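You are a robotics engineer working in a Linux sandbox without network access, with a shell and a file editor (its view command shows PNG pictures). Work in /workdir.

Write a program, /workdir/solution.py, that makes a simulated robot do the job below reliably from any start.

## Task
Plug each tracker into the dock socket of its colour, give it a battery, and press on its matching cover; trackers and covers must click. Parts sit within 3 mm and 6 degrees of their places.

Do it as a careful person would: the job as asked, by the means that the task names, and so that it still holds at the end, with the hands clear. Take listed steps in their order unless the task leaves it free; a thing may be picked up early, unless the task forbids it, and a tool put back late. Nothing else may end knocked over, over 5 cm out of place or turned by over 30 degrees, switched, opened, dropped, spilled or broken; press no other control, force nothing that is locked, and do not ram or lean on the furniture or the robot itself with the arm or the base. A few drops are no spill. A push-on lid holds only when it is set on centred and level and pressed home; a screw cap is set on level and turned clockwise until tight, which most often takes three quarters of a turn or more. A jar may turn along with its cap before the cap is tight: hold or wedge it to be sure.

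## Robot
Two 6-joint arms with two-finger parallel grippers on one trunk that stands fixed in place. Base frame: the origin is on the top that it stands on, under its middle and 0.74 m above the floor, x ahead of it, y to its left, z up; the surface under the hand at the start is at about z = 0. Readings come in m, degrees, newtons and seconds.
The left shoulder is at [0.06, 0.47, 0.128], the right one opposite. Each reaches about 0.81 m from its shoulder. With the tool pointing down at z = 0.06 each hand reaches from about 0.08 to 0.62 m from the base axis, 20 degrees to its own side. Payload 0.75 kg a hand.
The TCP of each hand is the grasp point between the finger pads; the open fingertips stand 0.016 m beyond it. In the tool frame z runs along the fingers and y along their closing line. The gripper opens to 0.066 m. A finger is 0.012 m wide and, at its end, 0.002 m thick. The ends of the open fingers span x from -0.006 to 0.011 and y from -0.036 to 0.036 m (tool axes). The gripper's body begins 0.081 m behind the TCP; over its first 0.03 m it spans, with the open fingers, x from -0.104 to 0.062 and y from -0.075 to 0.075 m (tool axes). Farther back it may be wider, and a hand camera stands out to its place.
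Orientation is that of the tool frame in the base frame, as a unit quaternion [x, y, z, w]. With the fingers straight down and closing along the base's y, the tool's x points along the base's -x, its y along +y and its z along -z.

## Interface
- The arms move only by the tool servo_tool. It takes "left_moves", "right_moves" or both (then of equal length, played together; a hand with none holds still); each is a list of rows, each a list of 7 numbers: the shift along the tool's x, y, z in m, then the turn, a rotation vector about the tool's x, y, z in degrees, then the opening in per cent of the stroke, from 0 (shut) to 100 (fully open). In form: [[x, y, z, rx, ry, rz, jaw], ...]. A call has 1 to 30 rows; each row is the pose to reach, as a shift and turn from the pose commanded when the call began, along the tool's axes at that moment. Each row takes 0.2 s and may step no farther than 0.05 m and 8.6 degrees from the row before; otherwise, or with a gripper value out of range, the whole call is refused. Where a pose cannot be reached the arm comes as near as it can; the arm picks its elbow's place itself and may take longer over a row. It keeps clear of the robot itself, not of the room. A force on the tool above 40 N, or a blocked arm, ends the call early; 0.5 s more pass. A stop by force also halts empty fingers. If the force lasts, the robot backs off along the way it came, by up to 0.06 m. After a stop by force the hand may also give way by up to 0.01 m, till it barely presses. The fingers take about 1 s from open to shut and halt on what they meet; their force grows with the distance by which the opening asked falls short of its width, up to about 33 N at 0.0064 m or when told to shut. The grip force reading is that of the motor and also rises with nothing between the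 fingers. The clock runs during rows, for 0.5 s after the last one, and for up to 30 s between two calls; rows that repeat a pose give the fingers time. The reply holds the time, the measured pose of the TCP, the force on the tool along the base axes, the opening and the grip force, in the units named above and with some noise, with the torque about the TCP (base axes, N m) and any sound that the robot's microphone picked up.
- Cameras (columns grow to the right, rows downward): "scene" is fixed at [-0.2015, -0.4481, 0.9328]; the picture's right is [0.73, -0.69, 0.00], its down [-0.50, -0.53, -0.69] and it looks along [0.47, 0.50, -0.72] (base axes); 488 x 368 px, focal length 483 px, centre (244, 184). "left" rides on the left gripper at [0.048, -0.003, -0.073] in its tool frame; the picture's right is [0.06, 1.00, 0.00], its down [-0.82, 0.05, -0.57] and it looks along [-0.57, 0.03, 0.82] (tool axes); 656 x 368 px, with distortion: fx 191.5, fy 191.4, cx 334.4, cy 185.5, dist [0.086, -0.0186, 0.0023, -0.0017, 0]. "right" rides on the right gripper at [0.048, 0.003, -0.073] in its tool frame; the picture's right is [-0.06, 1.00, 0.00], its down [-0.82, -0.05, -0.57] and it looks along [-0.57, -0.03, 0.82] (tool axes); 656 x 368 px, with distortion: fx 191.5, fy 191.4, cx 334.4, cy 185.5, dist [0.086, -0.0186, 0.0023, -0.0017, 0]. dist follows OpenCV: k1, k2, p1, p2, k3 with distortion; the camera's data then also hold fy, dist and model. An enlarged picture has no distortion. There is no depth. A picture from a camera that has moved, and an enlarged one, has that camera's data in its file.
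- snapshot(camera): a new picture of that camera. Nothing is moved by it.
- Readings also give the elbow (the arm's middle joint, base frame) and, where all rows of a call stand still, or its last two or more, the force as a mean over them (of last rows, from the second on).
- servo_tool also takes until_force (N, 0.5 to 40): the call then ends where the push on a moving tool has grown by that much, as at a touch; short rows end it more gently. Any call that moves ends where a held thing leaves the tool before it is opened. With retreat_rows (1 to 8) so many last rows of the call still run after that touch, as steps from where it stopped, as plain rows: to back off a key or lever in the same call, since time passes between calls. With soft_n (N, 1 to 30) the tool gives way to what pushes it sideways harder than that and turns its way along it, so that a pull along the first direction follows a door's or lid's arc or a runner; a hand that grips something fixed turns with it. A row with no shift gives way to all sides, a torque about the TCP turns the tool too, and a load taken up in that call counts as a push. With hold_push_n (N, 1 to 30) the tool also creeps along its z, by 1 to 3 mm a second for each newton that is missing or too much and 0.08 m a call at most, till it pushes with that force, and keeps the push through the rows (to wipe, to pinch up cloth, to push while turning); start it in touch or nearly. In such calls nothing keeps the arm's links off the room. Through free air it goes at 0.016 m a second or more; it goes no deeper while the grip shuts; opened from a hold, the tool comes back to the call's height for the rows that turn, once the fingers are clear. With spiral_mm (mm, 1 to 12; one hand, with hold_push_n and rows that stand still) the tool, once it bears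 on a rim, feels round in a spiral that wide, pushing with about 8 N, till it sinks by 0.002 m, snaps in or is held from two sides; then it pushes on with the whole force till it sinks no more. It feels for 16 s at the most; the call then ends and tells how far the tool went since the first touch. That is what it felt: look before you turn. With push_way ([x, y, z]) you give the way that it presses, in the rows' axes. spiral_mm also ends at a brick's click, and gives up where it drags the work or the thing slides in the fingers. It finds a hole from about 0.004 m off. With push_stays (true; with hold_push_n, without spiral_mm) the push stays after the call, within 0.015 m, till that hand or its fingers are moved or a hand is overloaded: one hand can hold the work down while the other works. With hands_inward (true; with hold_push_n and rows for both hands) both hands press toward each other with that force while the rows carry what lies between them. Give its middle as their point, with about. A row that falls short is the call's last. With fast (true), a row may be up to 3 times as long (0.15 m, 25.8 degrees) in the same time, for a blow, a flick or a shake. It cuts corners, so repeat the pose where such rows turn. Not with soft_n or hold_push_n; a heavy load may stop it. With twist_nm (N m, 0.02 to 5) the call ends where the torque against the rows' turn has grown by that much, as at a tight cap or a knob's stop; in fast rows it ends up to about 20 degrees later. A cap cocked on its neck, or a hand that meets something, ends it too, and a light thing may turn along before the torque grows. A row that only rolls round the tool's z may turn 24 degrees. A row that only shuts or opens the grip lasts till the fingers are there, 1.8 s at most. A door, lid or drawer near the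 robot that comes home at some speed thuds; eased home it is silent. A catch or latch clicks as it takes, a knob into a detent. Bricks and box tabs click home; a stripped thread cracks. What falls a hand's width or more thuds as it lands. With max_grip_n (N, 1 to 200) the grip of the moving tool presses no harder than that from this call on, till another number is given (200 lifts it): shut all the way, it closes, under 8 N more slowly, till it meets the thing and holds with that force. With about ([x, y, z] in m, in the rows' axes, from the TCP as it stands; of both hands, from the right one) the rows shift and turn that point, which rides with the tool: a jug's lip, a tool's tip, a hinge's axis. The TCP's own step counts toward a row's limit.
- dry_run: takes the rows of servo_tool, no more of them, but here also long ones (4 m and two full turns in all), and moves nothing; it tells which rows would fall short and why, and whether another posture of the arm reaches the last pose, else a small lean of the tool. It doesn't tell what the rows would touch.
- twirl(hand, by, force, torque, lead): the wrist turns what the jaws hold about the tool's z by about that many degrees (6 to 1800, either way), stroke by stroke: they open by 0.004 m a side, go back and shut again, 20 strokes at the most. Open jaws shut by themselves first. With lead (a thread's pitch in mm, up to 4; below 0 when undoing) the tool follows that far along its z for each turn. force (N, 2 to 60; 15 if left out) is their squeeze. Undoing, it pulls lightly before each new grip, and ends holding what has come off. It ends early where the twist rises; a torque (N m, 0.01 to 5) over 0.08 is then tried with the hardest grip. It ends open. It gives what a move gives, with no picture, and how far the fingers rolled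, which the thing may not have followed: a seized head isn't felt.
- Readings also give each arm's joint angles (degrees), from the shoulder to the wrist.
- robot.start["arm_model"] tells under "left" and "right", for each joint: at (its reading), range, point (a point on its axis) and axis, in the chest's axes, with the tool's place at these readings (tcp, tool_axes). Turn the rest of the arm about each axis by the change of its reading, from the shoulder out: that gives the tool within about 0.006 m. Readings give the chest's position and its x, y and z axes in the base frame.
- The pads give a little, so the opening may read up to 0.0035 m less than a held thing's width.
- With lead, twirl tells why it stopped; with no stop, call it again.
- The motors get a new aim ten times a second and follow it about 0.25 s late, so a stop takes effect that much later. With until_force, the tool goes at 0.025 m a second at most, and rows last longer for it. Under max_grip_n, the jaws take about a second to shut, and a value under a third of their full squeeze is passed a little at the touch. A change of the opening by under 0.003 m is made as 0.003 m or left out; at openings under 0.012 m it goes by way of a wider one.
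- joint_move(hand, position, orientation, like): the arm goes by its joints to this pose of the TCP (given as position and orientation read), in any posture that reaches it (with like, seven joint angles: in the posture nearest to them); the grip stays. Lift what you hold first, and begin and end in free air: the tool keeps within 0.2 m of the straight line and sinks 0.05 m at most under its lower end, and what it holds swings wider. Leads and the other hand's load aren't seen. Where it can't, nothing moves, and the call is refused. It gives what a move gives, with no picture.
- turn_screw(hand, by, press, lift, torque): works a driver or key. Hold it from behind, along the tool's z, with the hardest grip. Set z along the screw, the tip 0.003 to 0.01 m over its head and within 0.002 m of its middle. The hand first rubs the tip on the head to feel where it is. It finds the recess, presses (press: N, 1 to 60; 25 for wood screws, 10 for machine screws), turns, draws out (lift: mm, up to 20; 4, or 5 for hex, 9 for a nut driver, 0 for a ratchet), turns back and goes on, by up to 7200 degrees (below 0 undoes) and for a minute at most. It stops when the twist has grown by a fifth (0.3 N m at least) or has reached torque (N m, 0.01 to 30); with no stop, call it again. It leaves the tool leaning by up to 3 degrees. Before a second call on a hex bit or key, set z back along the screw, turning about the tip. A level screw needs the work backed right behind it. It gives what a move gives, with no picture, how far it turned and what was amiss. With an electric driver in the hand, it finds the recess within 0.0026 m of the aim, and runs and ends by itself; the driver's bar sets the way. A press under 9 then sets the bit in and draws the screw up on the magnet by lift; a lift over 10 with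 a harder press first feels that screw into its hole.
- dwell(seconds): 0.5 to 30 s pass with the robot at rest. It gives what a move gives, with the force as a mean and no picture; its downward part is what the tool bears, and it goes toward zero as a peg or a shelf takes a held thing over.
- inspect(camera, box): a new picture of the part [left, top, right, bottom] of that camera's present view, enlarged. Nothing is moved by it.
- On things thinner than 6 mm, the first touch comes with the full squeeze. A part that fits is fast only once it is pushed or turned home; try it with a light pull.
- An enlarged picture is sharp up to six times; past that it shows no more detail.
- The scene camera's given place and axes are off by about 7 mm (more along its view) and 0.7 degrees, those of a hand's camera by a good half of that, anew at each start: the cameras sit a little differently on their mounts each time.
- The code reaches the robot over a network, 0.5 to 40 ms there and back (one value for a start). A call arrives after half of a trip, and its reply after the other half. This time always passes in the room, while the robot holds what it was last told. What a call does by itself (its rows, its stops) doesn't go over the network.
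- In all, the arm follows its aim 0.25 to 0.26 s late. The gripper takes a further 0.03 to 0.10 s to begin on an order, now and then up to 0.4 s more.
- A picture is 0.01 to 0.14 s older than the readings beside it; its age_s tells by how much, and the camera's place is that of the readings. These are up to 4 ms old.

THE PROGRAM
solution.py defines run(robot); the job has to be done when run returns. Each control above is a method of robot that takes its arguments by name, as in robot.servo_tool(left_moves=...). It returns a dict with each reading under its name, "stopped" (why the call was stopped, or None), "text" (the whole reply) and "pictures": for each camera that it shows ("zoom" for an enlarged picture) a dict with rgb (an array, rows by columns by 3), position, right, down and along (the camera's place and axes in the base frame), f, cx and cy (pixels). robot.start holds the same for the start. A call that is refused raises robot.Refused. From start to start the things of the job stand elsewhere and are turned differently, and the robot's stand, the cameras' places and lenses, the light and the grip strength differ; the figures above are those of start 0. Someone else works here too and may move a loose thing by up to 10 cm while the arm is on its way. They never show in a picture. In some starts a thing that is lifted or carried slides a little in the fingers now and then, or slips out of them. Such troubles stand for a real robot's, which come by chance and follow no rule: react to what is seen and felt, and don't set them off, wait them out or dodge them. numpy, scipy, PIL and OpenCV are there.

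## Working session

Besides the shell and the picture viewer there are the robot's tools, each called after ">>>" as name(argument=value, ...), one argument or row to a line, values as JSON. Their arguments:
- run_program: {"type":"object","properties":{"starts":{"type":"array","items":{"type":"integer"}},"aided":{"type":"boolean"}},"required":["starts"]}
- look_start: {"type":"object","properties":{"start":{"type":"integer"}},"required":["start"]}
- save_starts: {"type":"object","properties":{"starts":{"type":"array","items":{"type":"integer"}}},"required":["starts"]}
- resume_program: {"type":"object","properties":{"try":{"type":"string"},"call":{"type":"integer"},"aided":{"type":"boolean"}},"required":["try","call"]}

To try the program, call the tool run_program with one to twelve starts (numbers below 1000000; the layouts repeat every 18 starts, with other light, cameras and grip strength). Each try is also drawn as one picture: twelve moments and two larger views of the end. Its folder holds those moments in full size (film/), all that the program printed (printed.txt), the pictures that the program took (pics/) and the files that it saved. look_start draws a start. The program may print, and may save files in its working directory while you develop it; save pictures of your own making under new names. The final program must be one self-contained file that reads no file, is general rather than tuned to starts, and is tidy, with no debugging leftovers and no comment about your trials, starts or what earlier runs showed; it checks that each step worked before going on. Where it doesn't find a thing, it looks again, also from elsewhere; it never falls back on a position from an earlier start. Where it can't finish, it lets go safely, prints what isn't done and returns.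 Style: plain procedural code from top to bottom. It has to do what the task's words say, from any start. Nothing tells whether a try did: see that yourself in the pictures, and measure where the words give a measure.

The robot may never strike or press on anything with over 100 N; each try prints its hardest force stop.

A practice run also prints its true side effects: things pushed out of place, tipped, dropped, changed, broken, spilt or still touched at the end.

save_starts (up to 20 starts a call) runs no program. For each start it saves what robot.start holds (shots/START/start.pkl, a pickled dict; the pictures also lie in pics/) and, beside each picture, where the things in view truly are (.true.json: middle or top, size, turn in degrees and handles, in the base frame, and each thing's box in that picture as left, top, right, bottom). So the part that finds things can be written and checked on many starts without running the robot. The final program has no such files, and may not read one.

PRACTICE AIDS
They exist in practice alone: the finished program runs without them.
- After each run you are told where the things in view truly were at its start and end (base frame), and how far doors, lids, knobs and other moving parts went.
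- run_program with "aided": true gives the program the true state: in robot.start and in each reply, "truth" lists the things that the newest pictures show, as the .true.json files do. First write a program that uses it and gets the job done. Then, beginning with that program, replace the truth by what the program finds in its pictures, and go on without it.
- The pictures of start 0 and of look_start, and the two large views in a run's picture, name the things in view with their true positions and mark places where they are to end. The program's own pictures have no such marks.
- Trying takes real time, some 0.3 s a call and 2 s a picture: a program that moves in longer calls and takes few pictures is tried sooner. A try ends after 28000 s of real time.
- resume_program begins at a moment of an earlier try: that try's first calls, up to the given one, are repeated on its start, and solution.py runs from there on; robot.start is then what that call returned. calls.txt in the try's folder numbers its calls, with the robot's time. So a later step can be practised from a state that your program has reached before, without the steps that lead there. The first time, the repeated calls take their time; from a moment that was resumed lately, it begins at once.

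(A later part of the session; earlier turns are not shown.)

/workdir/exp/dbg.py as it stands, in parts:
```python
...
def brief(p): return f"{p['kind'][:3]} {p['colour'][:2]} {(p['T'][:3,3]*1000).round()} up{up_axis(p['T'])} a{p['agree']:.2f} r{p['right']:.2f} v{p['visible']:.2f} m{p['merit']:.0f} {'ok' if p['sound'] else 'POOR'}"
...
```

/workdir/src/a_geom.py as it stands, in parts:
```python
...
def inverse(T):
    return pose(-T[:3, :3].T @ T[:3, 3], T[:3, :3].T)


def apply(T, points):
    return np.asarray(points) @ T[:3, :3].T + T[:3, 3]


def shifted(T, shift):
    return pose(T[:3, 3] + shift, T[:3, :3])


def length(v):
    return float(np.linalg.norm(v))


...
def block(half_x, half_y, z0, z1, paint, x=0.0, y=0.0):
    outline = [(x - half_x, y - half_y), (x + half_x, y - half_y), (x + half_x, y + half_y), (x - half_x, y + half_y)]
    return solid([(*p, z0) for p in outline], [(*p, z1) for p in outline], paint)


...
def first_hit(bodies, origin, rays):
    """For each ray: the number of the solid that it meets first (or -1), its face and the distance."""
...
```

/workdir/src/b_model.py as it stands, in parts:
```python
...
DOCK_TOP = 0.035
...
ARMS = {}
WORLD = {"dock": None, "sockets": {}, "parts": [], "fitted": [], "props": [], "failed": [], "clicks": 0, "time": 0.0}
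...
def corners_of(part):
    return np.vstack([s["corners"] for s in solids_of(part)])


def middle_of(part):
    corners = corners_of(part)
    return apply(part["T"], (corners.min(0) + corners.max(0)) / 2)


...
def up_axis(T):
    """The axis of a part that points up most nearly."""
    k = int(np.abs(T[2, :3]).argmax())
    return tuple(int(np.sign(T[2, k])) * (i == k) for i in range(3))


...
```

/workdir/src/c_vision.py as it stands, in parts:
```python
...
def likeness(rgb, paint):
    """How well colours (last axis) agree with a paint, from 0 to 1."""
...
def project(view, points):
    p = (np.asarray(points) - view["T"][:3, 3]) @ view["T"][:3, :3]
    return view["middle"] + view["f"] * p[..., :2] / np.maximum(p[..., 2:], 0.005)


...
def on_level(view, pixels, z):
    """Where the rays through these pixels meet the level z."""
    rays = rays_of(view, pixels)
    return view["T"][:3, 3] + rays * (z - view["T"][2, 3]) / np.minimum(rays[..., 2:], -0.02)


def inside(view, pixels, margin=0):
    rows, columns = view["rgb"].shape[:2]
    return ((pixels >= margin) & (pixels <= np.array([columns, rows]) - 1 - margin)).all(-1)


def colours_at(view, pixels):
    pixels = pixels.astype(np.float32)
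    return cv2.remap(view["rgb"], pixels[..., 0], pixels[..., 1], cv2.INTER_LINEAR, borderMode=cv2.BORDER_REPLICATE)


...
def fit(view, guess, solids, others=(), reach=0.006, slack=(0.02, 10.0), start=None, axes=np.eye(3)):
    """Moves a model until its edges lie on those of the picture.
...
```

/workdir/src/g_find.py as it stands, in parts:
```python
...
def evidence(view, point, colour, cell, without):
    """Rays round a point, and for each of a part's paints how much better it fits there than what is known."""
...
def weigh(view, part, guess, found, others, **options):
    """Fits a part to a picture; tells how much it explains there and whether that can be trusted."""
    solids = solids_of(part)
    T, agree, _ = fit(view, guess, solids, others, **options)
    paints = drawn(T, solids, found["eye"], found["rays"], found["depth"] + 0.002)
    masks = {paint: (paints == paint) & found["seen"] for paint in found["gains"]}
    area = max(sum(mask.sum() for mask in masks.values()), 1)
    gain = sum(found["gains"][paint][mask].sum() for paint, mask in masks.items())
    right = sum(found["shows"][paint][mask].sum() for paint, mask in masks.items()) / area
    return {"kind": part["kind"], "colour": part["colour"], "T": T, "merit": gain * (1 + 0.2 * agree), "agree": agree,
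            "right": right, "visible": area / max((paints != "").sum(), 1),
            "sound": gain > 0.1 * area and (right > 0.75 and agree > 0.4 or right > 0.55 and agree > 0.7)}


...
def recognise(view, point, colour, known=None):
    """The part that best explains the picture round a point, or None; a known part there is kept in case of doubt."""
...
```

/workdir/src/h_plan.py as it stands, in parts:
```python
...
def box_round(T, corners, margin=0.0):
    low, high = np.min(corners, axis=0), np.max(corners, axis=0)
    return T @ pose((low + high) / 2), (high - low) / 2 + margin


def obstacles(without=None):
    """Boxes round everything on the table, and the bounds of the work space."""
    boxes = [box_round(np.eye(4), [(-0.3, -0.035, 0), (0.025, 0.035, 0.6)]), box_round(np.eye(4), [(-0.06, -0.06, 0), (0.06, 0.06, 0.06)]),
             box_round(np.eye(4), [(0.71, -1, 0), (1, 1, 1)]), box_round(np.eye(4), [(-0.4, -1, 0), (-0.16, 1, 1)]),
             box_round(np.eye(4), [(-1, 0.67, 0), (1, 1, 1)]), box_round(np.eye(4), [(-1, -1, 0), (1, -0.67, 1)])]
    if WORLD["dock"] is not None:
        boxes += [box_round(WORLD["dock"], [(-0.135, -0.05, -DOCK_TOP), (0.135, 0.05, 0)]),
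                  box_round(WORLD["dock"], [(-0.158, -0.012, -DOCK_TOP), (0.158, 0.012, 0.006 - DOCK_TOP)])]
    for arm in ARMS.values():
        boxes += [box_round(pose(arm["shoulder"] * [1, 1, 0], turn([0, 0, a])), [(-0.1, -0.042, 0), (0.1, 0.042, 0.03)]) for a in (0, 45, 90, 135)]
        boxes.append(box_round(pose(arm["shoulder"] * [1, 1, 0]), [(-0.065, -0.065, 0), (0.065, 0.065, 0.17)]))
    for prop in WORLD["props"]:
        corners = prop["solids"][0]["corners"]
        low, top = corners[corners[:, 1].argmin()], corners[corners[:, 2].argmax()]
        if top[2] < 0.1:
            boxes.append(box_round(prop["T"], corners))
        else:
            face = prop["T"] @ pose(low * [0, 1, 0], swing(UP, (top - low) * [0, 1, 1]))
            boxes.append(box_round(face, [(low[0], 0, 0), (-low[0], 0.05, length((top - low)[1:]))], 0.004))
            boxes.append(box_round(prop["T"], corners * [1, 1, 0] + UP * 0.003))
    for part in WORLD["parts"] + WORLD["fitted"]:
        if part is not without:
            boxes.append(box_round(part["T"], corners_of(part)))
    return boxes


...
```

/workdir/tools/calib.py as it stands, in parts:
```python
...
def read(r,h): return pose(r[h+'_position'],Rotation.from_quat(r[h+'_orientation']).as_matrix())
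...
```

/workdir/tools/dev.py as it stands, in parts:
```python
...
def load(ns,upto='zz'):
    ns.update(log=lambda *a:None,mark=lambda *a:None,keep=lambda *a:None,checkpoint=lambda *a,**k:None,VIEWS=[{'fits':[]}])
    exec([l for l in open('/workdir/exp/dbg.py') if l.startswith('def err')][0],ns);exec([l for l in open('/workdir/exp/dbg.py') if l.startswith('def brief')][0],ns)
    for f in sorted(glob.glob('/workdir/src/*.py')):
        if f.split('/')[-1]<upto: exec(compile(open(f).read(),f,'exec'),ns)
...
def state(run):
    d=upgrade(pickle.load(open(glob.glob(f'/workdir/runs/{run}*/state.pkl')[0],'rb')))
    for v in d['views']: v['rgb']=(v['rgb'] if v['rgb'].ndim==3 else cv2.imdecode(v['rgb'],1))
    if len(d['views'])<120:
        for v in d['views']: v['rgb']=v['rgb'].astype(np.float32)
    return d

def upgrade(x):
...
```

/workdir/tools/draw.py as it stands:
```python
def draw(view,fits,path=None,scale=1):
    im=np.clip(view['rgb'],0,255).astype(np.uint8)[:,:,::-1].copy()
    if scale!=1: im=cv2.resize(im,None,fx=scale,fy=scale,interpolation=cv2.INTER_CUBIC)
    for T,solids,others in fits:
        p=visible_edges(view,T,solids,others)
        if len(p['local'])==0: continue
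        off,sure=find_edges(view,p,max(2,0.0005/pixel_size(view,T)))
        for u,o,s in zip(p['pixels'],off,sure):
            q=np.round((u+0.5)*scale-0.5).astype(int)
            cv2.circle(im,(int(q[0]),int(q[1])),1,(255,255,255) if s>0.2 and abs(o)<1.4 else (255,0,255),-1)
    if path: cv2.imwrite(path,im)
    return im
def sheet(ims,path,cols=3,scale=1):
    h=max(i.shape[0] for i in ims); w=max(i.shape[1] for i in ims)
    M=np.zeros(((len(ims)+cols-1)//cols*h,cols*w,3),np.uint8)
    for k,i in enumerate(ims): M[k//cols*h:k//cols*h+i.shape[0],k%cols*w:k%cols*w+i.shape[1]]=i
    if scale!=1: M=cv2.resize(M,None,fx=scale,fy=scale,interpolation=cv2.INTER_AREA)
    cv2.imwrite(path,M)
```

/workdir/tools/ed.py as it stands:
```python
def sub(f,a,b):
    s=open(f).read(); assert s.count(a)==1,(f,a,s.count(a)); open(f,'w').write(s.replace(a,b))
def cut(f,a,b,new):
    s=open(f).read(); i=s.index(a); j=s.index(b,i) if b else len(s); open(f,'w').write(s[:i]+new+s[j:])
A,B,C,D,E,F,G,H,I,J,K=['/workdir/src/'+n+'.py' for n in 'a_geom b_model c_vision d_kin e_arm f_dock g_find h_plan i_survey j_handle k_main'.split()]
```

View /workdir/view/a.png

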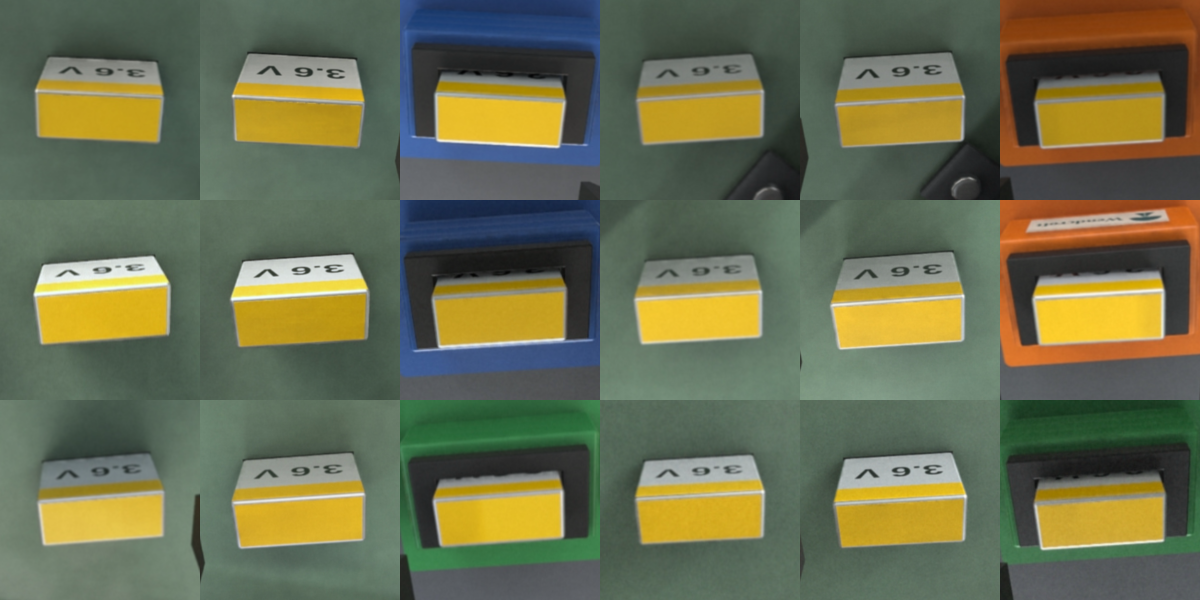

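```bash
cd /workdir && cat > /tmp/bat2.py <<'EOF'
exec(open('/workdir/tools/dev.py').read());load(globals());exec(open('/workdir/tools/draw.py').read())
import collections
old=part_solids
def variant(k):
    @functools.lru_cache
    def f(kind,colour):
        s=list(old(kind,colour))
        if kind=='battery' and k==1: s.append(block(14.802,5.798,-0.002,31.998,'dark'))
        return s
    return f
V=[variant(0),variant(1)]
res=collections.defaultdict(list);ims=[]
for run in sys.argv[1:]:
    d=state(run);ARMS.update(d['ARMS']);WORLD.update(d['WORLD'])
    for i,v in enumerate(d['views']):
        if not(v['fits'] and v['fits'][0][1][0]['paint']=='shell'): continue
        T,_,others=v['fits'][0]
        if abs(T[1,3])>0.58: continue
        v['rgb']=np.asarray(v['rgb']).astype(np.float32)
        part={'kind':'battery','colour':'yellow','T':T}
        WORLD['fitted']=v['fitted'];WORLD['parts']=[p for p in v['parts'] if p['kind']!='battery' or length(middle_of(p)-middle_of(part))>0.02]
        out=[]
        for k in (0,1):
            part_solids=V[k]
            if v['tag'] in('notice','confirm'):
                r=recognise(v,middle_of(part),'yellow')
            else:
                r=weigh(v,part,T,evidence(v,middle_of(part),'yellow',0.001,None),others,reach=0.003,slack=((0.01,0.01,0.004),(2,2,5.0)))
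            out.append(r)
        up=up_axis(T)==(0,0,1)
        low=lambda r: apply(r['T'],corners_of(r))[:,2].min()*1000
        if all(out):
            res[v['tag'],up].append([out[0]['agree'],out[1]['agree'],out[0]['right'],out[1]['right'],length(middle_of(out[0])-middle_of(out[1]))*1000,low(out[0]),low(out[1])])
        if not up or not all(out): print(run,i,v['tag'],*[(brief(r)[7:]+f' low {low(r):.1f}') if r else None for r in out],sep=' | ')
for k,x in res.items():
    x=np.array(x);print(k,len(x),'mean',x.mean(0).round(2),'maxdiff',x[:,4].max().round(1),'sd low',x[:,5:].std(0).round(1))
EOF
(python3 /tmp/bat2.py 028_start303 028_start304 > /tmp/o1 & python3 /tmp/bat2.py 028_start305 027_start200 027_start203 > /tmp/o2 & python3 /tmp/bat2.py 028_start307 > /tmp/o3; wait); cat /tmp/o1 /tmp/o2 | cut -c1-200; cut -c1-200 /tmp/o3 | awk 'NR%3==0'
```

```text
028_start303 | 24 | notice | None | [438. -40.  -0.] up(0, 0, 1) a0.43 r0.75 v1.00 m199 ok low -0.3
028_start303 | 39 | notice | [ 477. -236.   -3.] up(0, 0, 1) a0.82 r0.92 v1.00 m309 ok low -2.6 | None
028_start303 | 127 | notice | [415. -48.   5.] up(0, 1, 0) a0.50 r0.90 v1.00 m455 ok low -0.6 | [417. -49.   2.] up(0, 1, 0) a0.86 r0.92 v1.00 m526 ok low -13.1
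028_start303 | 128 | confirm | [419. -45.  -0.] up(0, 1, 0) a0.63 r0.93 v1.00 m516 ok low -8.3 | [420. -45.  -2.] up(0, 1, 0) a0.76 r0.92 v1.00 m526 ok low -10.3
028_start303 | 130 | pick | [418. -46.   0.] up(0, 1, 0) a0.50 r0.89 v1.00 m465 ok low -5.5 | [418. -46.   1.] up(0, 1, 0) a0.59 r0.89 v1.00 m490 ok low -5.8
028_start303 | 136 | notice | [414. -44.   7.] up(0, 1, 0) a0.60 r0.79 v1.00 m381 ok low 1.3 | [415. -44.   7.] up(0, 1, 0) a0.77 r0.95 v1.00 m601 ok low 0.7
028_start303 | 137 | confirm | [410. -45.  -1.] up(0, 1, 0) a0.42 r0.92 v1.00 m440 ok low -7.0 | None
028_start303 | 139 | pick | [410. -45.   0.] up(0, 1, 0) a0.44 r0.92 v1.00 m434 ok low -5.7 | [414. -46.   5.] up(0, 1, 0) a0.36 r0.75 v1.00 m270 POOR low -1.2
028_start303 | 152 | notice | [414. -43.   6.] up(0, 1, 0) a0.49 r0.92 v1.00 m199 ok low 0.6 | [418. -44.   2.] up(0, 1, 0) a0.73 r0.93 v1.00 m223 ok low -17.5
028_start303 | 164 | notice | [414. -45.   7.] up(0, 1, 0) a0.59 r0.79 v1.00 m380 ok low 0.7 | [414. -44.   6.] up(0, 1, 0) a0.76 r0.95 v1.00 m600 ok low 0.6
028_start303 | 187 | notice | [416. -44.   5.] up(0, 1, 0) a0.75 r0.95 v1.00 m219 ok low -0.7 | [424. -45.  -4.] up(0, 1, 0) a0.98 r0.95 v1.00 m240 ok low -22.6
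028_start303 | 232 | notice | [415. -45.   6.] up(0, 1, 0) a0.59 r0.80 v1.00 m330 ok low 0.4 | [414. -44.   7.] up(0, 1, 0) a0.77 r0.96 v1.00 m533 ok low 1.5
028_start303 | 233 | notice | [415. -45.   6.] up(0, 1, 0) a0.57 r0.79 v1.00 m380 ok low 0.4 | [415. -44.   7.] up(0, 1, 0) a0.77 r0.95 v1.00 m619 ok low 1.0
028_start303 | 234 | confirm | [417. -46.   1.] up(0, 1, 0) a0.47 r0.92 v1.00 m486 ok low -4.6 | [416. -44.   9.] up(0, 1, 0) a0.67 r0.93 v1.00 m561 ok low -8.3
028_start303 | 236 | pick | [417. -46.   1.] up(0, 1, 0) a0.59 r0.90 v1.00 m509 ok low -5.6 | [417. -46.   3.] up(0, 1, 0) a0.61 r0.90 v1.00 m534 ok low -3.8
028_start304 | 26 | notice | [ 145. -114.   -2.] up(0, 0, 1) a0.90 r0.93 v1.00 m398 ok low -2.5 | None
028_start304 | 80 | notice | [ 149. -103.   -5.] up(0, 0, 1) a0.77 r0.92 v1.00 m491 ok low -4.7 | None
028_start304 | 91 | notice | [ 145. -114.   -1.] up(0, 0, 1) a0.83 r0.92 v1.00 m362 ok low -1.2 | None
028_start304 | 156 | notice | [408. -94.   4.] up(0, 1, 0) a0.59 r0.93 v1.00 m570 ok low -2.1 | [408. -95.   5.] up(0, 1, 0) a0.61 r0.92 v1.00 m573 ok low -1.2
028_start304 | 157 | confirm | [406. -94.   6.] up(0, 1, 0) a0.55 r0.85 v1.00 m455 ok low 0.2 | [406. -94.   8.] up(0, 1, 0) a0.88 r0.93 v1.00 m588 ok low -3.9
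028_start304 | 159 | pick | [407. -94.   6.] up(0, 1, 0) a0.46 r0.82 v1.00 m434 ok low 0.4 | [406. -94.   7.] up(0, 1, 0) a0.61 r0.94 v1.00 m564 ok low -1.8
028_start304 | 160 | measure_grip | [406. -94.  51.] up(0, 1, 0) a0.60 r0.76 v0.93 m386 ok low 44.1 | [405. -94.  51.] up(0, 1, 0) a0.70 r0.94 v0.93 m563 ok low 42.6
028_start304 | 161 | measure_grip | [ 139. -235.   56.] up(0, 1, 0) a0.40 r0.78 v0.93 m380 ok low 50.2 | [ 139. -235.   57.] up(0, 1, 0) a0.54 r0.94 v0.92 m555 ok low 49.6
028_start304 | 163 | measure_grip | [ 141. -235.   22.] up(0, 1, 0) a0.34 r0.78 v0.93 m374 POOR low 16.3 | [ 141. -234.   23.] up(0, 1, 0) a0.51 r0.94 v0.93 m548 ok low 15.4
028_start304 | 164 | confirm | None | [ 141. -233.    7.] up(0, 1, 0) a0.70 r0.87 v1.00 m439 ok low 0.9
028_start304 | 166 | notice | [ 141. -234.    7.] up(0, 1, 0) a0.54 r0.92 v1.00 m476 ok low 1.4 | [ 142. -236.    2.] up(0, 1, 0) a0.95 r0.94 v1.00 m517 ok low -15.8
028_start304 | 167 | confirm | [ 140. -237.    6.] up(0, 1, 0) a0.65 r0.97 v1.00 m640 ok low 0.0 | [ 140. -236.    7.] up(0, 1, 0) a0.71 r0.97 v1.00 m653 ok low 0.8
028_start304 | 169 | pick | [ 141. -237.    6.] up(0, 1, 0) a0.81 r0.97 v1.00 m645 ok low 0.2 | [ 141. -236.    6.] up(0, 1, 0) a0.79 r0.97 v1.00 m642 ok low 0.3
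028_start304 | 170 | measure_grip | [ 141. -234.   35.] up(0, 1, 0) a0.93 r0.96 v0.87 m524 ok low 28.8 | [ 141. -234.   35.] up(0, 1, 0) a0.91 r0.96 v0.87 m522 ok low 28.8
('notice', True) 5 mean [0.86 0.75 0.95 0.89 1.   0.86 0.59] maxdiff 2.5 sd low [2.5 2.6]
('confirm', True) 8 mean [0.83 0.79 0.95 0.95 0.47 0.86 0.62] maxdiff 2.4 sd low [0.4 0.7]
('pick', True) 7 mean [0.81 0.77 0.95 0.95 0.1  0.3  0.39] maxdiff 0.5 sd low [0.6 0.6]
('measure_grip', True) 36 mean [ 0.8   0.77  0.95  0.95  0.26 65.29 65.47] maxdiff 3.1 sd low [17.5 17.6]
('seated', True) 5 mean [ 0.83  0.78  0.96  0.96  0.59 44.4  45.02] maxdiff 1.2 sd low [0.5 0.4]
('notice', False) 9 mean [ 0.58  0.8   0.87  0.94  5.5   0.15 -7.37] maxdiff 16.0 sd low [1.  9.2]
('confirm', False) 4 mean [ 0.58  0.75  0.92  0.94  1.91 -3.16 -5.42] maxdiff 3.3 sd low [3.5 4.3]
('pick', False) 5 mean [ 0.56  0.59  0.9   0.89  2.14 -3.25 -2.45] maxdiff 6.4 sd low [2.9 2.1]
('measure_grip', False) 4 mean [ 0.57  0.66  0.82  0.95  0.47 34.84 34.09] maxdiff 1.0 sd low [13.3 13.2]
028_start305 | 28 | notice | [ 187. -283.   -1.] up(0, 0, 1) a0.65 r0.93 v1.00 m582 ok low -1.4 | None
028_start305 | 106 | notice | None | [105. -90.   7.] up(0, 1, 0) a0.62 r0.85 v1.00 m440 ok low 0.7
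028_start305 | 127 | notice | None | None
028_start305 | 130 | notice | [  89. -120.  -16.] up(0, 1, 0) a0.86 r0.93 v1.00 m280 ok low -23.1 | None
028_start305 | 131 | notice | None | None
028_start305 | 132 | notice | None | None
028_start305 | 140 | notice | None | None
028_start305 | 173 | notice | [104. -91.   6.] up(0, 1, 0) a0.60 r0.93 v1.00 m346 ok low 0.1 | [104. -92.   4.] up(0, 1, 0) a0.56 r0.84 v1.00 m264 ok low -1.5
028_start305 | 183 | confirm | [105. -91.   6.] up(0, 1, 0) a0.62 r0.94 v1.00 m568 ok low 0.3 | [103. -90.   4.] up(0, 1, 0) a0.79 r0.97 v1.00 m622 ok low -2.0
028_start305 | 185 | pick | [105. -90.   3.] up(0, 1, 0) a0.61 r0.94 v1.00 m574 ok low -3.0 | [104. -90.   4.] up(0, 1, 0) a0.58 r0.94 v1.00 m576 ok low -2.5
028_start305 | 186 | measure_grip | [105. -86.  38.] up(0, 1, 0) a0.69 r0.94 v0.92 m582 ok low 31.6 | [106. -86.  38.] up(0, 1, 0) a0.76 r0.93 v0.92 m582 ok low 31.2
028_start305 | 187 | measure_grip | [226. 290.  59.] up(0, 1, 0) a0.93 r0.95 v0.93 m615 ok low 51.5 | [226. 290.  59.] up(0, 1, 0) a0.91 r0.95 v0.93 m611 ok low 51.7
028_start305 | 189 | measure_grip | [228. 293.  23.] up(0, 1, 0) a0.85 r0.94 v0.93 m607 ok low 16.9 | [228. 293.  23.] up(0, 1, 0) a0.83 r0.94 v0.93 m605 ok low 17.0
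028_start305 | 190 | confirm | [227. 292.   6.] up(0, 1, 0) a0.56 r0.92 v1.00 m471 ok low 0.0 | [227. 292.   6.] up(0, 1, 0) a0.70 r0.92 v1.00 m483 ok low 0.1
028_start305 | 192 | pick | [225. 292.  -1.] up(0, 1, 0) a0.77 r0.95 v1.00 m553 ok low -6.4 | [225. 292.  -1.] up(0, 1, 0) a0.75 r0.95 v1.00 m551 ok low -6.4
028_start305 | 194 | notice | None | None
028_start305 | 196 | notice | [227. 292.   4.] up(0, 1, 0) a0.66 r0.92 v1.00 m493 ok low -1.9 | [227. 292.   4.] up(0, 1, 0) a0.77 r0.92 v1.00 m504 ok low -1.8
028_start305 | 197 | notice | None | None
028_start305 | 198 | confirm | [224. 291.   6.] up(0, 1, 0) a0.76 r0.96 v1.00 m652 ok low 0.2 | [224. 291.   6.] up(0, 1, 0) a0.84 r0.96 v1.00 m662 ok low 0.3
028_start305 | 200 | pick | [224. 291.   6.] up(0, 1, 0) a0.52 r0.88 v1.00 m524 ok low 0.1 | [225. 292.   6.] up(0, 1, 0) a0.58 r0.88 v1.00 m539 ok low 0.4
028_start305 | 201 | measure_grip | [224. 292.  55.] up(0, 1, 0) a0.92 r0.95 v0.85 m473 ok low 49.1 | [224. 293.  55.] up(0, 1, 0) a0.93 r0.95 v0.85 m473 ok low 49.1
027_start200 | 25 | notice | [197.   8.   3.] up(0, 0, 1) a0.72 r0.92 v1.00 m350 ok low 3.0 | None
027_start200 | 27 | notice | [ 324. -230.   -1.] up(0, 0, 1) a0.81 r0.91 v1.00 m612 ok low -1.3 | None
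027_start203 | 27 | notice | [ 280. -145.   -1.] up(0, 0, 1) a0.77 r0.89 v1.00 m500 ok low -1.1 | None
027_start203 | 28 | notice | [ 317. -189.   -0.] up(0, 0, 1) a0.70 r0.91 v1.00 m476 ok low -0.4 | None
027_start203 | 29 | notice | [ 130. -349.   -7.] up(0, 0, 1) a0.96 r0.93 v1.00 m521 ok low -7.6 | None
('notice', True) 4 mean [ 0.91  0.76  0.94  0.83  2.38 -0.94 -0.65] maxdiff 4.7 sd low [2.8 2. ]
('confirm', True) 12 mean [ 0.86  0.83  0.95  0.95  0.45 -0.09  0.14] maxdiff 2.4 sd low [1.2 0.9]
('pick', True) 11 mean [ 0.84  0.82  0.96  0.96  0.46 -0.49 -0.03] maxdiff 1.9 sd low [0.6 0.5]
('measure_grip', True) 55 mean [ 0.88  0.87  0.95  0.95  0.17 64.45 64.55] maxdiff 1.8 sd low [19.9 19.8]
('seated', True) 9 mean [ 0.95  0.93  0.96  0.96  0.29 44.75 45.03] maxdiff 0.7 sd low [0.6 0.6]
('notice', False) 2 mean [ 0.63  0.66  0.92  0.88  0.87 -0.9  -1.64] maxdiff 1.7 sd low [1.  0.2]
('confirm', False) 3 mean [ 0.65  0.78  0.94  0.95  0.68  0.2  -0.53] maxdiff 1.9 sd low [0.1 1. ]
('pick', False) 3 mean [ 0.63  0.63  0.93  0.93  0.45 -3.09 -2.82] maxdiff 1.0 sd low [2.6 2.8]
('measure_grip', False) 4 mean [ 0.85  0.86  0.95  0.94  0.13 37.29 37.21] maxdiff 0.4 sd low [14.1 14.1]
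028_start307 | 205 | notice | [330. -93.  67.] up(0, 0, -1) a0.72 r0.55 v1.00 m62 ok low 35.1 | [329. -96.  64.] up(0, 0, -1) a0.95 r0.68 v1.00 m159 ok low 30.8
028_start307 | 211 | notice | [331. -93.  67.] up(0, 0, -1) a0.75 r0.60 v1.00 m63 ok low 35.0 | [329. -93.  67.] up(0, 0, -1) a0.73 r0.61 v1.00 m133 ok low 35.1
028_start307 | 217 | notice | None | [329. -90.  68.] up(0, 0, -1) a0.94 r0.62 v0.98 m145 ok low 36.3
028_start307 | 226 | notice | None | [329. -92.  68.] up(0, 0, -1) a0.88 r0.75 v1.00 m253 ok low 35.8
028_start307 | 232 | notice | None | [329. -93.  67.] up(0, 0, -1) a0.77 r0.75 v1.00 m248 ok low 34.9
028_start307 | 238 | notice | None | [329. -91.  69.] up(0, 0, -1) a0.88 r0.76 v0.99 m250 ok low 36.9
028_start307 | 242 | confirm | [333. -74.  56.] up(1, 0, 0) a0.83 r0.57 v1.00 m70 ok low 41.4 | [330. -94.  68.] up(0, 0, -1) a0.99 r0.85 v1.00 m246 ok low 35.6
028_start307 | 248 | notice | None | [329. -92.  68.] up(0, 0, -1) a0.86 r0.76 v1.00 m255 ok low 36.3
028_start307 | 254 | notice | None | [329. -92.  68.] up(0, 0, -1) a0.83 r0.75 v1.00 m249 ok low 35.6
028_start307 | 261 | notice | None | [328. -90.  69.] up(0, 0, -1) a0.96 r0.61 v0.98 m146 ok low 36.6
028_start307 | 275 | notice | [329. -96.  68.] up(0, 0, -1) a0.73 r0.55 v0.83 m67 ok low 36.2 | [329. -96.  68.] up(0, 0, -1) a0.77 r0.60 v0.83 m190 ok low 36.0
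028_start307 | 281 | notice | None | [329. -91.  68.] up(0, 0, -1) a0.82 r0.62 v0.99 m133 ok low 35.7
028_start307 | 288 | confirm | None | None
028_start307 | 296 | notice | None | [329. -92.  68.] up(0, 0, -1) a0.76 r0.61 v0.99 m132 ok low 35.4
028_start307 | 302 | confirm | None | [ 328. -107.   53.] up(1, 0, 0) a0.73 r0.81 v1.00 m246 ok low 38.6
('pick', True) 3 mean [ 0.86  0.87  0.96  0.95  0.28 -0.04  0.04] maxdiff 0.5 sd low [0.5 0.3]
('notice', False) 9 mean [ 0.75  0.8   0.62  0.67  4.83 34.5  34.79] maxdiff 17.5 sd low [1.7 1.5]
```

```bash
cd /workdir && cat > /tmp/low.py <<'EOF'
exec(open('/workdir/tools/dev.py').read());load(globals())
import collections
res=collections.defaultdict(list);edge=[]
for f in sorted(glob.glob('/workdir/runs/02[67]*/state.pkl')):
    d=upgrade(pickle.load(open(f,'rb')))
    for i,v in enumerate(d['views']):
        if v['fits'] and v['tag'] in('pick','confirm','notice'):
            T,s,_=v['fits'][0];low=apply(T,np.vstack([x['corners'] for x in s]))[:,2].min()*1000
            if low<15: res[v['tag'],len(s)].append(low)
            if abs(T[1,3])>0.56: print(f[-22:-10],i,v['tag'],T[:3,3])
for k,x in sorted(res.items()): print(k,len(x),np.percentile(x,[0,1,5,50,95,99,100]).round(1))
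# table extents
for run in ['027_start200','027_start203','027_start205','027_start207','027_start209','028_start303']:
    d=state(run);out=[]
    for v in d['views']:
        if v['tag']=='survey':
            rgb=np.asarray(v['rgb']).astype(np.float32)
            px=np.argwhere(cv2.erode((likeness(rgb,'table')>0.7).astype(np.uint8),np.ones((3,3)))>0)[:,::-1];out.append(on_level(v,px,0.0))
    p=np.vstack(out);a=p[(p[:,0]>0.2)&(p[:,0]<0.4)];b=p[(abs(p[:,1])<0.35)&(abs(p[:,1])>0.15)]
    print(run,'y',np.percentile(a[:,1],[0.05,99.95]).round(3),'x',np.percentile(b[:,0],[0.02,99.98]).round(3))
EOF
python3 /tmp/low.py
```

```text
('confirm', 2) 76 [-1.  -0.7 -0.3  0.4  1.5  2.3  2.5]
('confirm', 3) 72 [-3.  -2.4 -1.8  0.6  1.7  2.8  2.9]
('confirm', 6) 164 [-1.5 -1.2 -0.7  0.4  1.2  1.7  1.9]
('notice', 2) 61 [-2.4 -2.3 -1.5 -0.3  1.6  3.   3. ]
('notice', 3) 79 [-7.8 -7.7 -4.  -1.   0.9  3.   3. ]
('notice', 6) 73 [-5.8 -2.9 -1.3  0.1  1.5  2.1  3.1]
('pick', 2) 68 [-0.5 -0.4 -0.2  0.5  1.1  1.6  1.7]
('pick', 3) 69 [-2.  -1.6 -1.3 -0.4  0.6  0.8  0.8]
('pick', 6) 162 [-1.4 -1.1 -0.6  0.4  1.   1.4  1.7]
027_start200 y [-0.604  0.602] x [-0.067  0.721]
027_start203 y [-0.601  0.601] x [-0.064  0.87 ]
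027_start205 y [-0.654  0.566] x [-0.107  0.68 ]
027_start207 y [-0.601  0.601] x [-0.152  0.714]
027_start209 y [-0.644  0.569] x [-0.108  0.825]
028_start303 y [-0.592  0.607] x [-0.064  0.899]
```

```bash
cd /workdir && cat > /tmp/grom.py <<'EOF'
exec(open('/workdir/tools/dev.py').read());load(globals())
ims=[]
for run in ['027_start200','027_start202','027_start203','027_start205','027_start207','027_start208']:
    d=state(run);D=d['WORLD']['dock']
    xs,ys=np.arange(-0.2,0.2,0.001),np.arange(0.16,-0.09,-0.001)
    cells=apply(D,np.stack(np.meshgrid(xs,ys,[-DOCK_TOP]),-1)[:,:,0])
    best=None
    for v in d['views']:
        if v['tag'] in('survey','notice','set_up') and v['tag']=='survey':
            p=apply(D,[0.05,0.085,-DOCK_TOP]);px=project(v,p);ray=p-v['T'][:3,3]
            if inside(v,px,20) and first_hit(v['fingers'],v['T'][:3,3],ray[None])[0][0]<0:
                s=-ray[2]/length(ray)
                if best is None or s>best[0]: best=s,v
    v=best[1];v['rgb']=np.asarray(v['rgb']).astype(np.float32)
    im=np.clip(colours_at(v,project(v,cells))*1.4,0,255).astype(np.uint8)
    for x in range(0,400,50): cv2.line(im,(x,0),(x,250),(255,255,0) if x==200 else (120,120,255),1)
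    for y in range(10,250,50): cv2.line(im,(0,y),(400,y),(255,255,0) if y==160 else (120,120,255),1)
    ims.append(im)
cv2.imwrite('/workdir/view/a.png',np.vstack([np.hstack(ims[:3]),np.hstack(ims[3:])])[...,::-1])
EOF
python3 /tmp/grom.py
```

```text
(no output)
```

View /workdir/view/a.png

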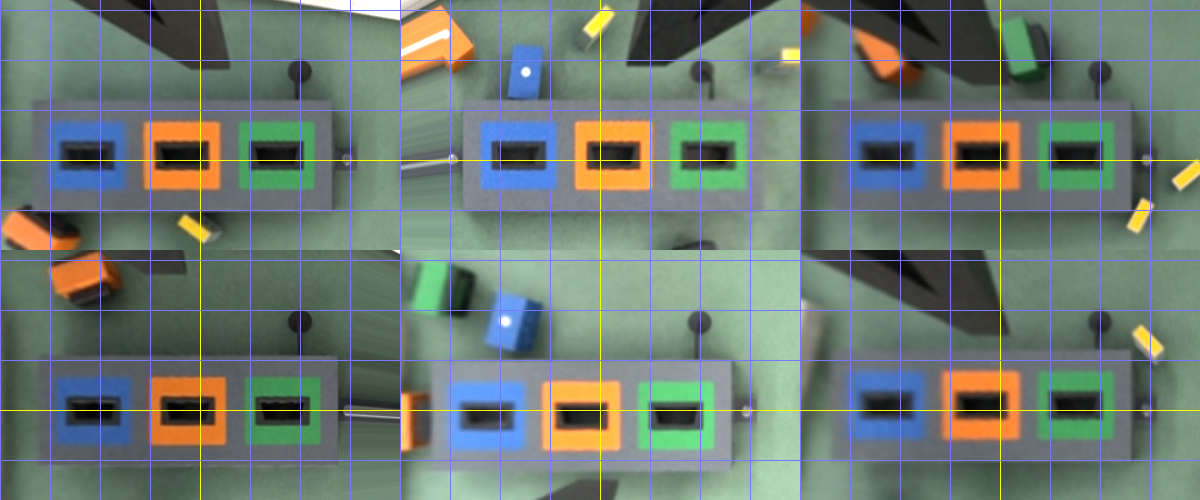

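```bash
cd /workdir && python3 - <<'EOF'
exec(open('/workdir/tools/ed.py').read())
sub(G,'''    T, agree, _ = fit(view, guess, solids, others, **options)
    paints =''','''    T, agree, _ = fit(view, guess, solids, others, **options)
    sight, under_table = T[:3, 3] - found["eye"], max(-0.0015 - apply(T, corners_of(part))[:, 2].min(), 0.0)
    T = shifted(T, sight * under_table / min(sight[2], -0.02))
    paints =''')
sub(H,'''(0.158, 0.012, 0.006 - DOCK_TOP)])]''','''(0.158, 0.012, 0.006 - DOCK_TOP)]),
                  box_round(WORLD["dock"], [(0.09, 0.05, -DOCK_TOP), (0.11, 0.098, 0.006 - DOCK_TOP)])]''')
EOF
sed -i "s/block(14.802,5.798,-0.002,31.998,'dark')/block(14.798,5.798,-0.002,0.0,'dark')/" /tmp/bat2.py
(python3 /tmp/bat2.py 028_start303 028_start304 > /tmp/o1 & python3 /tmp/bat2.py 028_start305 027_start200 027_start203 > /tmp/o2 & python3 /tmp/bat2.py 028_start307 > /tmp/o3; wait); cat /tmp/o1 /tmp/o2 | grep -v "measure_grip |\|None | None" | sed 's/028_start//; s/up(0, 1, 0)//g; s/v1.00//g' | cut -c1-170; grep confirm /tmp/o3 | sed 's/028_start//; s/v1.00//g' | cut -c1-190
```

```text
303 | 24 | notice | None | [435. -32.  -1.] up(0, 0, 1) a0.80 r0.89  m195 ok low -1.5
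303 | 127 | notice | [415. -48.   5.]  a0.50 r0.90  m455 ok low -0.6 | [415. -48.  13.]  a0.90 r0.89  m536 ok low -1.5
303 | 128 | confirm | None | [415. -45.   7.]  a0.56 r0.84  m449 ok low 0.9
303 | 130 | pick | [417. -46.   4.]  a0.50 r0.86  m454 ok low -1.5 | [417. -46.   4.]  a0.58 r0.86  m460 ok low -1.5
303 | 136 | notice | [414. -44.   7.]  a0.60 r0.79  m381 ok low 1.3 | [409. -36.  20.]  a0.93 r0.94  m621 ok low 9.9
303 | 137 | confirm | [413. -46.   4.]  a0.42 r0.88  m453 ok low -1.5 | [415. -46.   7.]  a0.58 r0.87  m445 ok low 0.7
303 | 139 | pick | [413. -46.   4.]  a0.44 r0.85  m413 ok low -1.5 | [413. -46.   5.]  a0.55 r0.85  m421 ok low -1.5
303 | 152 | notice | [414. -43.   6.]  a0.49 r0.92  m199 ok low 0.6 | [415. -45.   6.]  a0.54 r0.88  m164 ok low 0.0
303 | 164 | notice | [414. -45.   7.]  a0.59 r0.79  m380 ok low 0.7 | [409. -37.  20.]  a0.91 r0.94  m617 ok low 9.8
303 | 187 | notice | [416. -44.   5.]  a0.75 r0.95  m219 ok low -0.7 | [415. -43.   6.]  a0.77 r0.95  m223 ok low -0.1
303 | 232 | notice | [415. -45.   6.]  a0.59 r0.80  m330 ok low 0.4 | [410. -38.  18.]  a0.93 r0.94  m534 ok low 7.7
303 | 233 | notice | [415. -45.   6.]  a0.57 r0.79  m380 ok low 0.4 | [408. -34.  24.]  a0.92 r0.92  m605 ok low 14.7
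303 | 234 | confirm | [416. -46.   4.]  a0.47 r0.89  m481 ok low -1.5 | [415. -45.  15.]  a0.79 r0.88  m564 ok low -1.5
303 | 236 | pick | [416. -46.   5.]  a0.59 r0.87  m502 ok low -1.5 | [416. -46.   5.]  a0.63 r0.87  m504 ok low -1.5
304 | 156 | notice | [408. -94.   4.]  a0.59 r0.94  m576 ok low -1.5 | [405. -94.   5.]  a0.99 r0.93  m586 ok low -1.5
304 | 157 | confirm | [406. -94.   6.]  a0.55 r0.85  m455 ok low 0.2 | [407. -94.  11.]  a0.89 r0.94  m612 ok low -1.5
304 | 159 | pick | [407. -94.   6.]  a0.46 r0.82  m434 ok low 0.4 | [406. -94.   7.]  a0.59 r0.94  m565 ok low -1.5
304 | 164 | confirm | None | [ 141. -233.    7.]  a0.68 r0.87  m438 ok low 0.9
304 | 166 | notice | [ 141. -234.    7.]  a0.54 r0.92  m476 ok low 1.4 | [ 141. -234.   17.]  a0.84 r0.90  m528 ok low -1.5
304 | 167 | confirm | [ 140. -237.    6.]  a0.65 r0.97  m640 ok low 0.0 | [ 141. -238.    5.]  a0.75 r0.98  m649 ok low -1.0
304 | 169 | pick | [ 141. -237.    6.]  a0.81 r0.97  m645 ok low 0.2 | [ 141. -237.    6.]  a0.84 r0.97  m649 ok low 0.2
('notice', True) 9 mean [ 0.84  0.86  0.93  0.94  0.54 -0.2  -0.19] maxdiff 1.2 sd low [2.2 2.1]
('confirm', True) 8 mean [0.83 0.87 0.95 0.95 0.38 0.86 0.54] maxdiff 2.7 sd low [0.4 0.8]
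('pick', True) 7 mean [0.81 0.85 0.95 0.95 0.01 0.3  0.29] maxdiff 0.0 sd low [0.6 0.6]
('measure_grip', True) 36 mean [ 0.8   0.8   0.95  0.95  0.09 65.29 65.32] maxdiff 1.6 sd low [17.5 17.6]
('seated', True) 5 mean [ 0.83  0.83  0.96  0.96  0.   44.4  44.4 ] maxdiff 0.0 sd low [0.5 0.5]
('notice', False) 9 mean [0.58 0.86 0.87 0.92 8.76 0.22 4.15] maxdiff 21.4 sd low [0.9 5.9]
('pick', False) 5 mean [ 0.56  0.64  0.87  0.9   0.31 -0.79 -1.16] maxdiff 0.7 sd low [0.9 0.7]
('confirm', False) 4 mean [ 0.52  0.75  0.9   0.92  3.15 -0.69 -0.83] maxdiff 6.6 sd low [0.8 0.9]
('measure_grip', False) 4 mean [ 0.57  0.71  0.82  0.95  0.37 34.84 34.4 ] maxdiff 0.6 sd low [13.3 13.1]
305 | 106 | notice | None | [106. -90.   8.]  a0.65 r0.94  m545 ok low 2.5
305 | 130 | notice | [102. -94.   5.]  a0.55 r0.90  m264 ok low -0.8 | [101. -93.   5.]  a0.81 r0.90  m251 ok low -1.0
305 | 140 | notice | None | [104. -90.   8.]  a0.61 r0.94  m398 ok low -1.5
305 | 173 | notice | [104. -91.   6.]  a0.60 r0.93  m346 ok low 0.1 | None
305 | 183 | confirm | [105. -91.   6.]  a0.62 r0.94  m568 ok low 0.3 | [104. -91.   4.]  a0.89 r0.89  m535 ok low -1.5
305 | 185 | pick | [104. -90.   5.]  a0.61 r0.91  m552 ok low -1.5 | [104. -90.   5.]  a0.65 r0.90  m549 ok low -1.5
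305 | 190 | confirm | [227. 292.   6.]  a0.56 r0.92  m471 ok low 0.0 | [227. 292.   6.]  a0.69 r0.92  m482 ok low 0.0
305 | 192 | pick | [226. 293.   4.]  a0.77 r0.90  m544 ok low -1.5 | [226. 293.   4.]  a0.82 r0.90  m550 ok low -1.5
305 | 196 | notice | [227. 292.   4.]  a0.66 r0.92  m491 ok low -1.5 | [227. 292.   4.]  a0.75 r0.92  m500 ok low -1.5
305 | 198 | confirm | [224. 291.   6.]  a0.76 r0.96  m652 ok low 0.2 | [224. 290.   4.]  a0.83 r0.96  m646 ok low -1.5
305 | 200 | pick | [224. 291.   6.]  a0.52 r0.88  m524 ok low 0.1 | [224. 291.   6.]  a0.61 r0.88  m534 ok low 0.1
('notice', True) 10 mean [ 0.8   0.93  0.92  0.92  1.25 -0.28 -0.64] maxdiff 2.7 sd low [1.8 1.4]
('confirm', True) 12 mean [0.86 0.88 0.95 0.95 0.15 0.04 0.1 ] maxdiff 1.2 sd low [0.9 0.8]
('pick', True) 11 mean [ 0.84  0.87  0.96  0.96  0.04 -0.49 -0.48] maxdiff 0.3 sd low [0.6 0.6]
('measure_grip', True) 55 mean [ 0.88  0.89  0.95  0.95  0.04 64.45 64.47] maxdiff 0.7 sd low [19.9 19.9]
('seated', True) 9 mean [ 0.95  0.95  0.96  0.96  0.   44.75 44.75] maxdiff 0.0 sd low [0.6 0.6]
('notice', False) 2 mean [ 0.6   0.78  0.91  0.91  0.74 -1.14 -1.24] maxdiff 1.5 sd low [0.4 0.3]
('confirm', False) 3 mean [ 0.65  0.8   0.94  0.93  1.41  0.2  -0.99] maxdiff 2.4 sd low [0.1 0.7]
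('pick', False) 3 mean [ 0.63  0.7   0.9   0.9   0.23 -0.96 -0.96] maxdiff 0.7 sd low [0.8 0.8]
('measure_grip', False) 4 mean [ 0.85  0.89  0.95  0.95  0.01 37.29 37.29] maxdiff 0.0 sd low [14.1 14. ]
307 | 206 | confirm | None | None
307 | 212 | confirm | None | [329. -93.  68.] up(0, 0, -1) a0.85 r0.91  m290 ok low 36.0
307 | 223 | confirm | None | [329. -92.  69.] up(0, 0, -1) a0.87 r0.93  m286 ok low 36.8
307 | 229 | confirm | None | None
307 | 235 | confirm | None | None
307 | 242 | confirm | [333. -74.  56.] up(1, 0, 0) a0.83 r0.57  m70 ok low 41.4 | [330. -94.  68.] up(0, 0, -1) a0.99 r0.85  m246 ok low 35.6
307 | 245 | confirm | [330. -93.  67.] up(0, 0, -1) a0.84 r0.56  m76 ok low 35.0 | [330. -92.  68.] up(0, 0, -1) a1.00 r0.93  m297 ok low 36.0
307 | 251 | confirm | None | None
307 | 257 | confirm | None | [329. -92.  69.] up(0, 0, -1) a0.85 r0.94  m286 ok low 37.1
307 | 276 | confirm | None | None
307 | 288 | confirm | None | None
307 | 292 | confirm | None | [329. -92.  68.] up(0, 0, -1) a0.85 r0.82  m265 ok low 36.3
307 | 297 | confirm | None | None
307 | 302 | confirm | None | [329. -92.  68.] up(0, 0, -1) a0.86 r0.81  m253 ok low 36.3
('confirm', True) 3 mean [0.88 0.9  0.95 0.95 0.15 1.09 0.95] maxdiff 0.4 sd low [1.  1.1]
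('confirm', False) 2 mean [ 0.83  0.99  0.57  0.89  3.67 38.2  35.8 ] maxdiff 6.2 sd low [3.2 0.2]
```

```bash
cd /workdir && cat > /tmp/rect.py <<'EOF'
exec(open('/workdir/tools/dev.py').read());load(globals())
ims=[]
for run,idx in (('028_start303',(130,136,236)),('028_start304',(159,169)),('028_start305',(192,))):
    d=state(run)
    for i in idx:
        v=d['views'][i];v['rgb']=np.asarray(v['rgb']).astype(np.float32);T=v['fits'][0][0].copy()
        ray=T[:3,3]-v['T'][:3,3];T[:3,3]+=ray*(0.0058-T[2,3])/ray[2]
        s=1 if T[2,1]>0 else -1
        xs,zs=np.arange(-0.02,0.02,0.0001),np.arange(0.036,-0.006,-0.0001)
        X,Z=np.meshgrid(xs,zs);cells=apply(T,np.stack([X,np.full_like(X,s*0.0058),Z],-1))
        im=np.clip(colours_at(v,project(v,cells))*1.3,0,255).astype(np.uint8)
        for z in (0,10,20,30,32): cv2.line(im,(0,360-z*10),(40,360-z*10),(255,0,255),1);cv2.line(im,(360,360-z*10),(400,360-z*10),(255,0,255),1)
        for x in (-15,15): cv2.line(im,(200+x*10,0),(200+x*10,30),(255,0,255),1);cv2.line(im,(200+x*10,390),(200+x*10,420),(255,0,255),1)
        print(run,i,(apply(inverse(T),v['T'][:3,3])*1000).round())
        ims.append(im)
cv2.imwrite('/workdir/view/a.png',np.vstack([np.hstack(ims[:3]),np.hstack(ims[3:])])[...,::-1])
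EOF
python3 /tmp/rect.py
```

```text
028_start303 130 [-43. 103.  13.]
028_start303 136 [-137.  335. -205.]
028_start303 236 [-27. 113.  11.]
028_start304 159 [ -1. 111. -29.]
028_start304 169 [  2.  51. 114.]
028_start305 192 [  0. 124.  36.]
```

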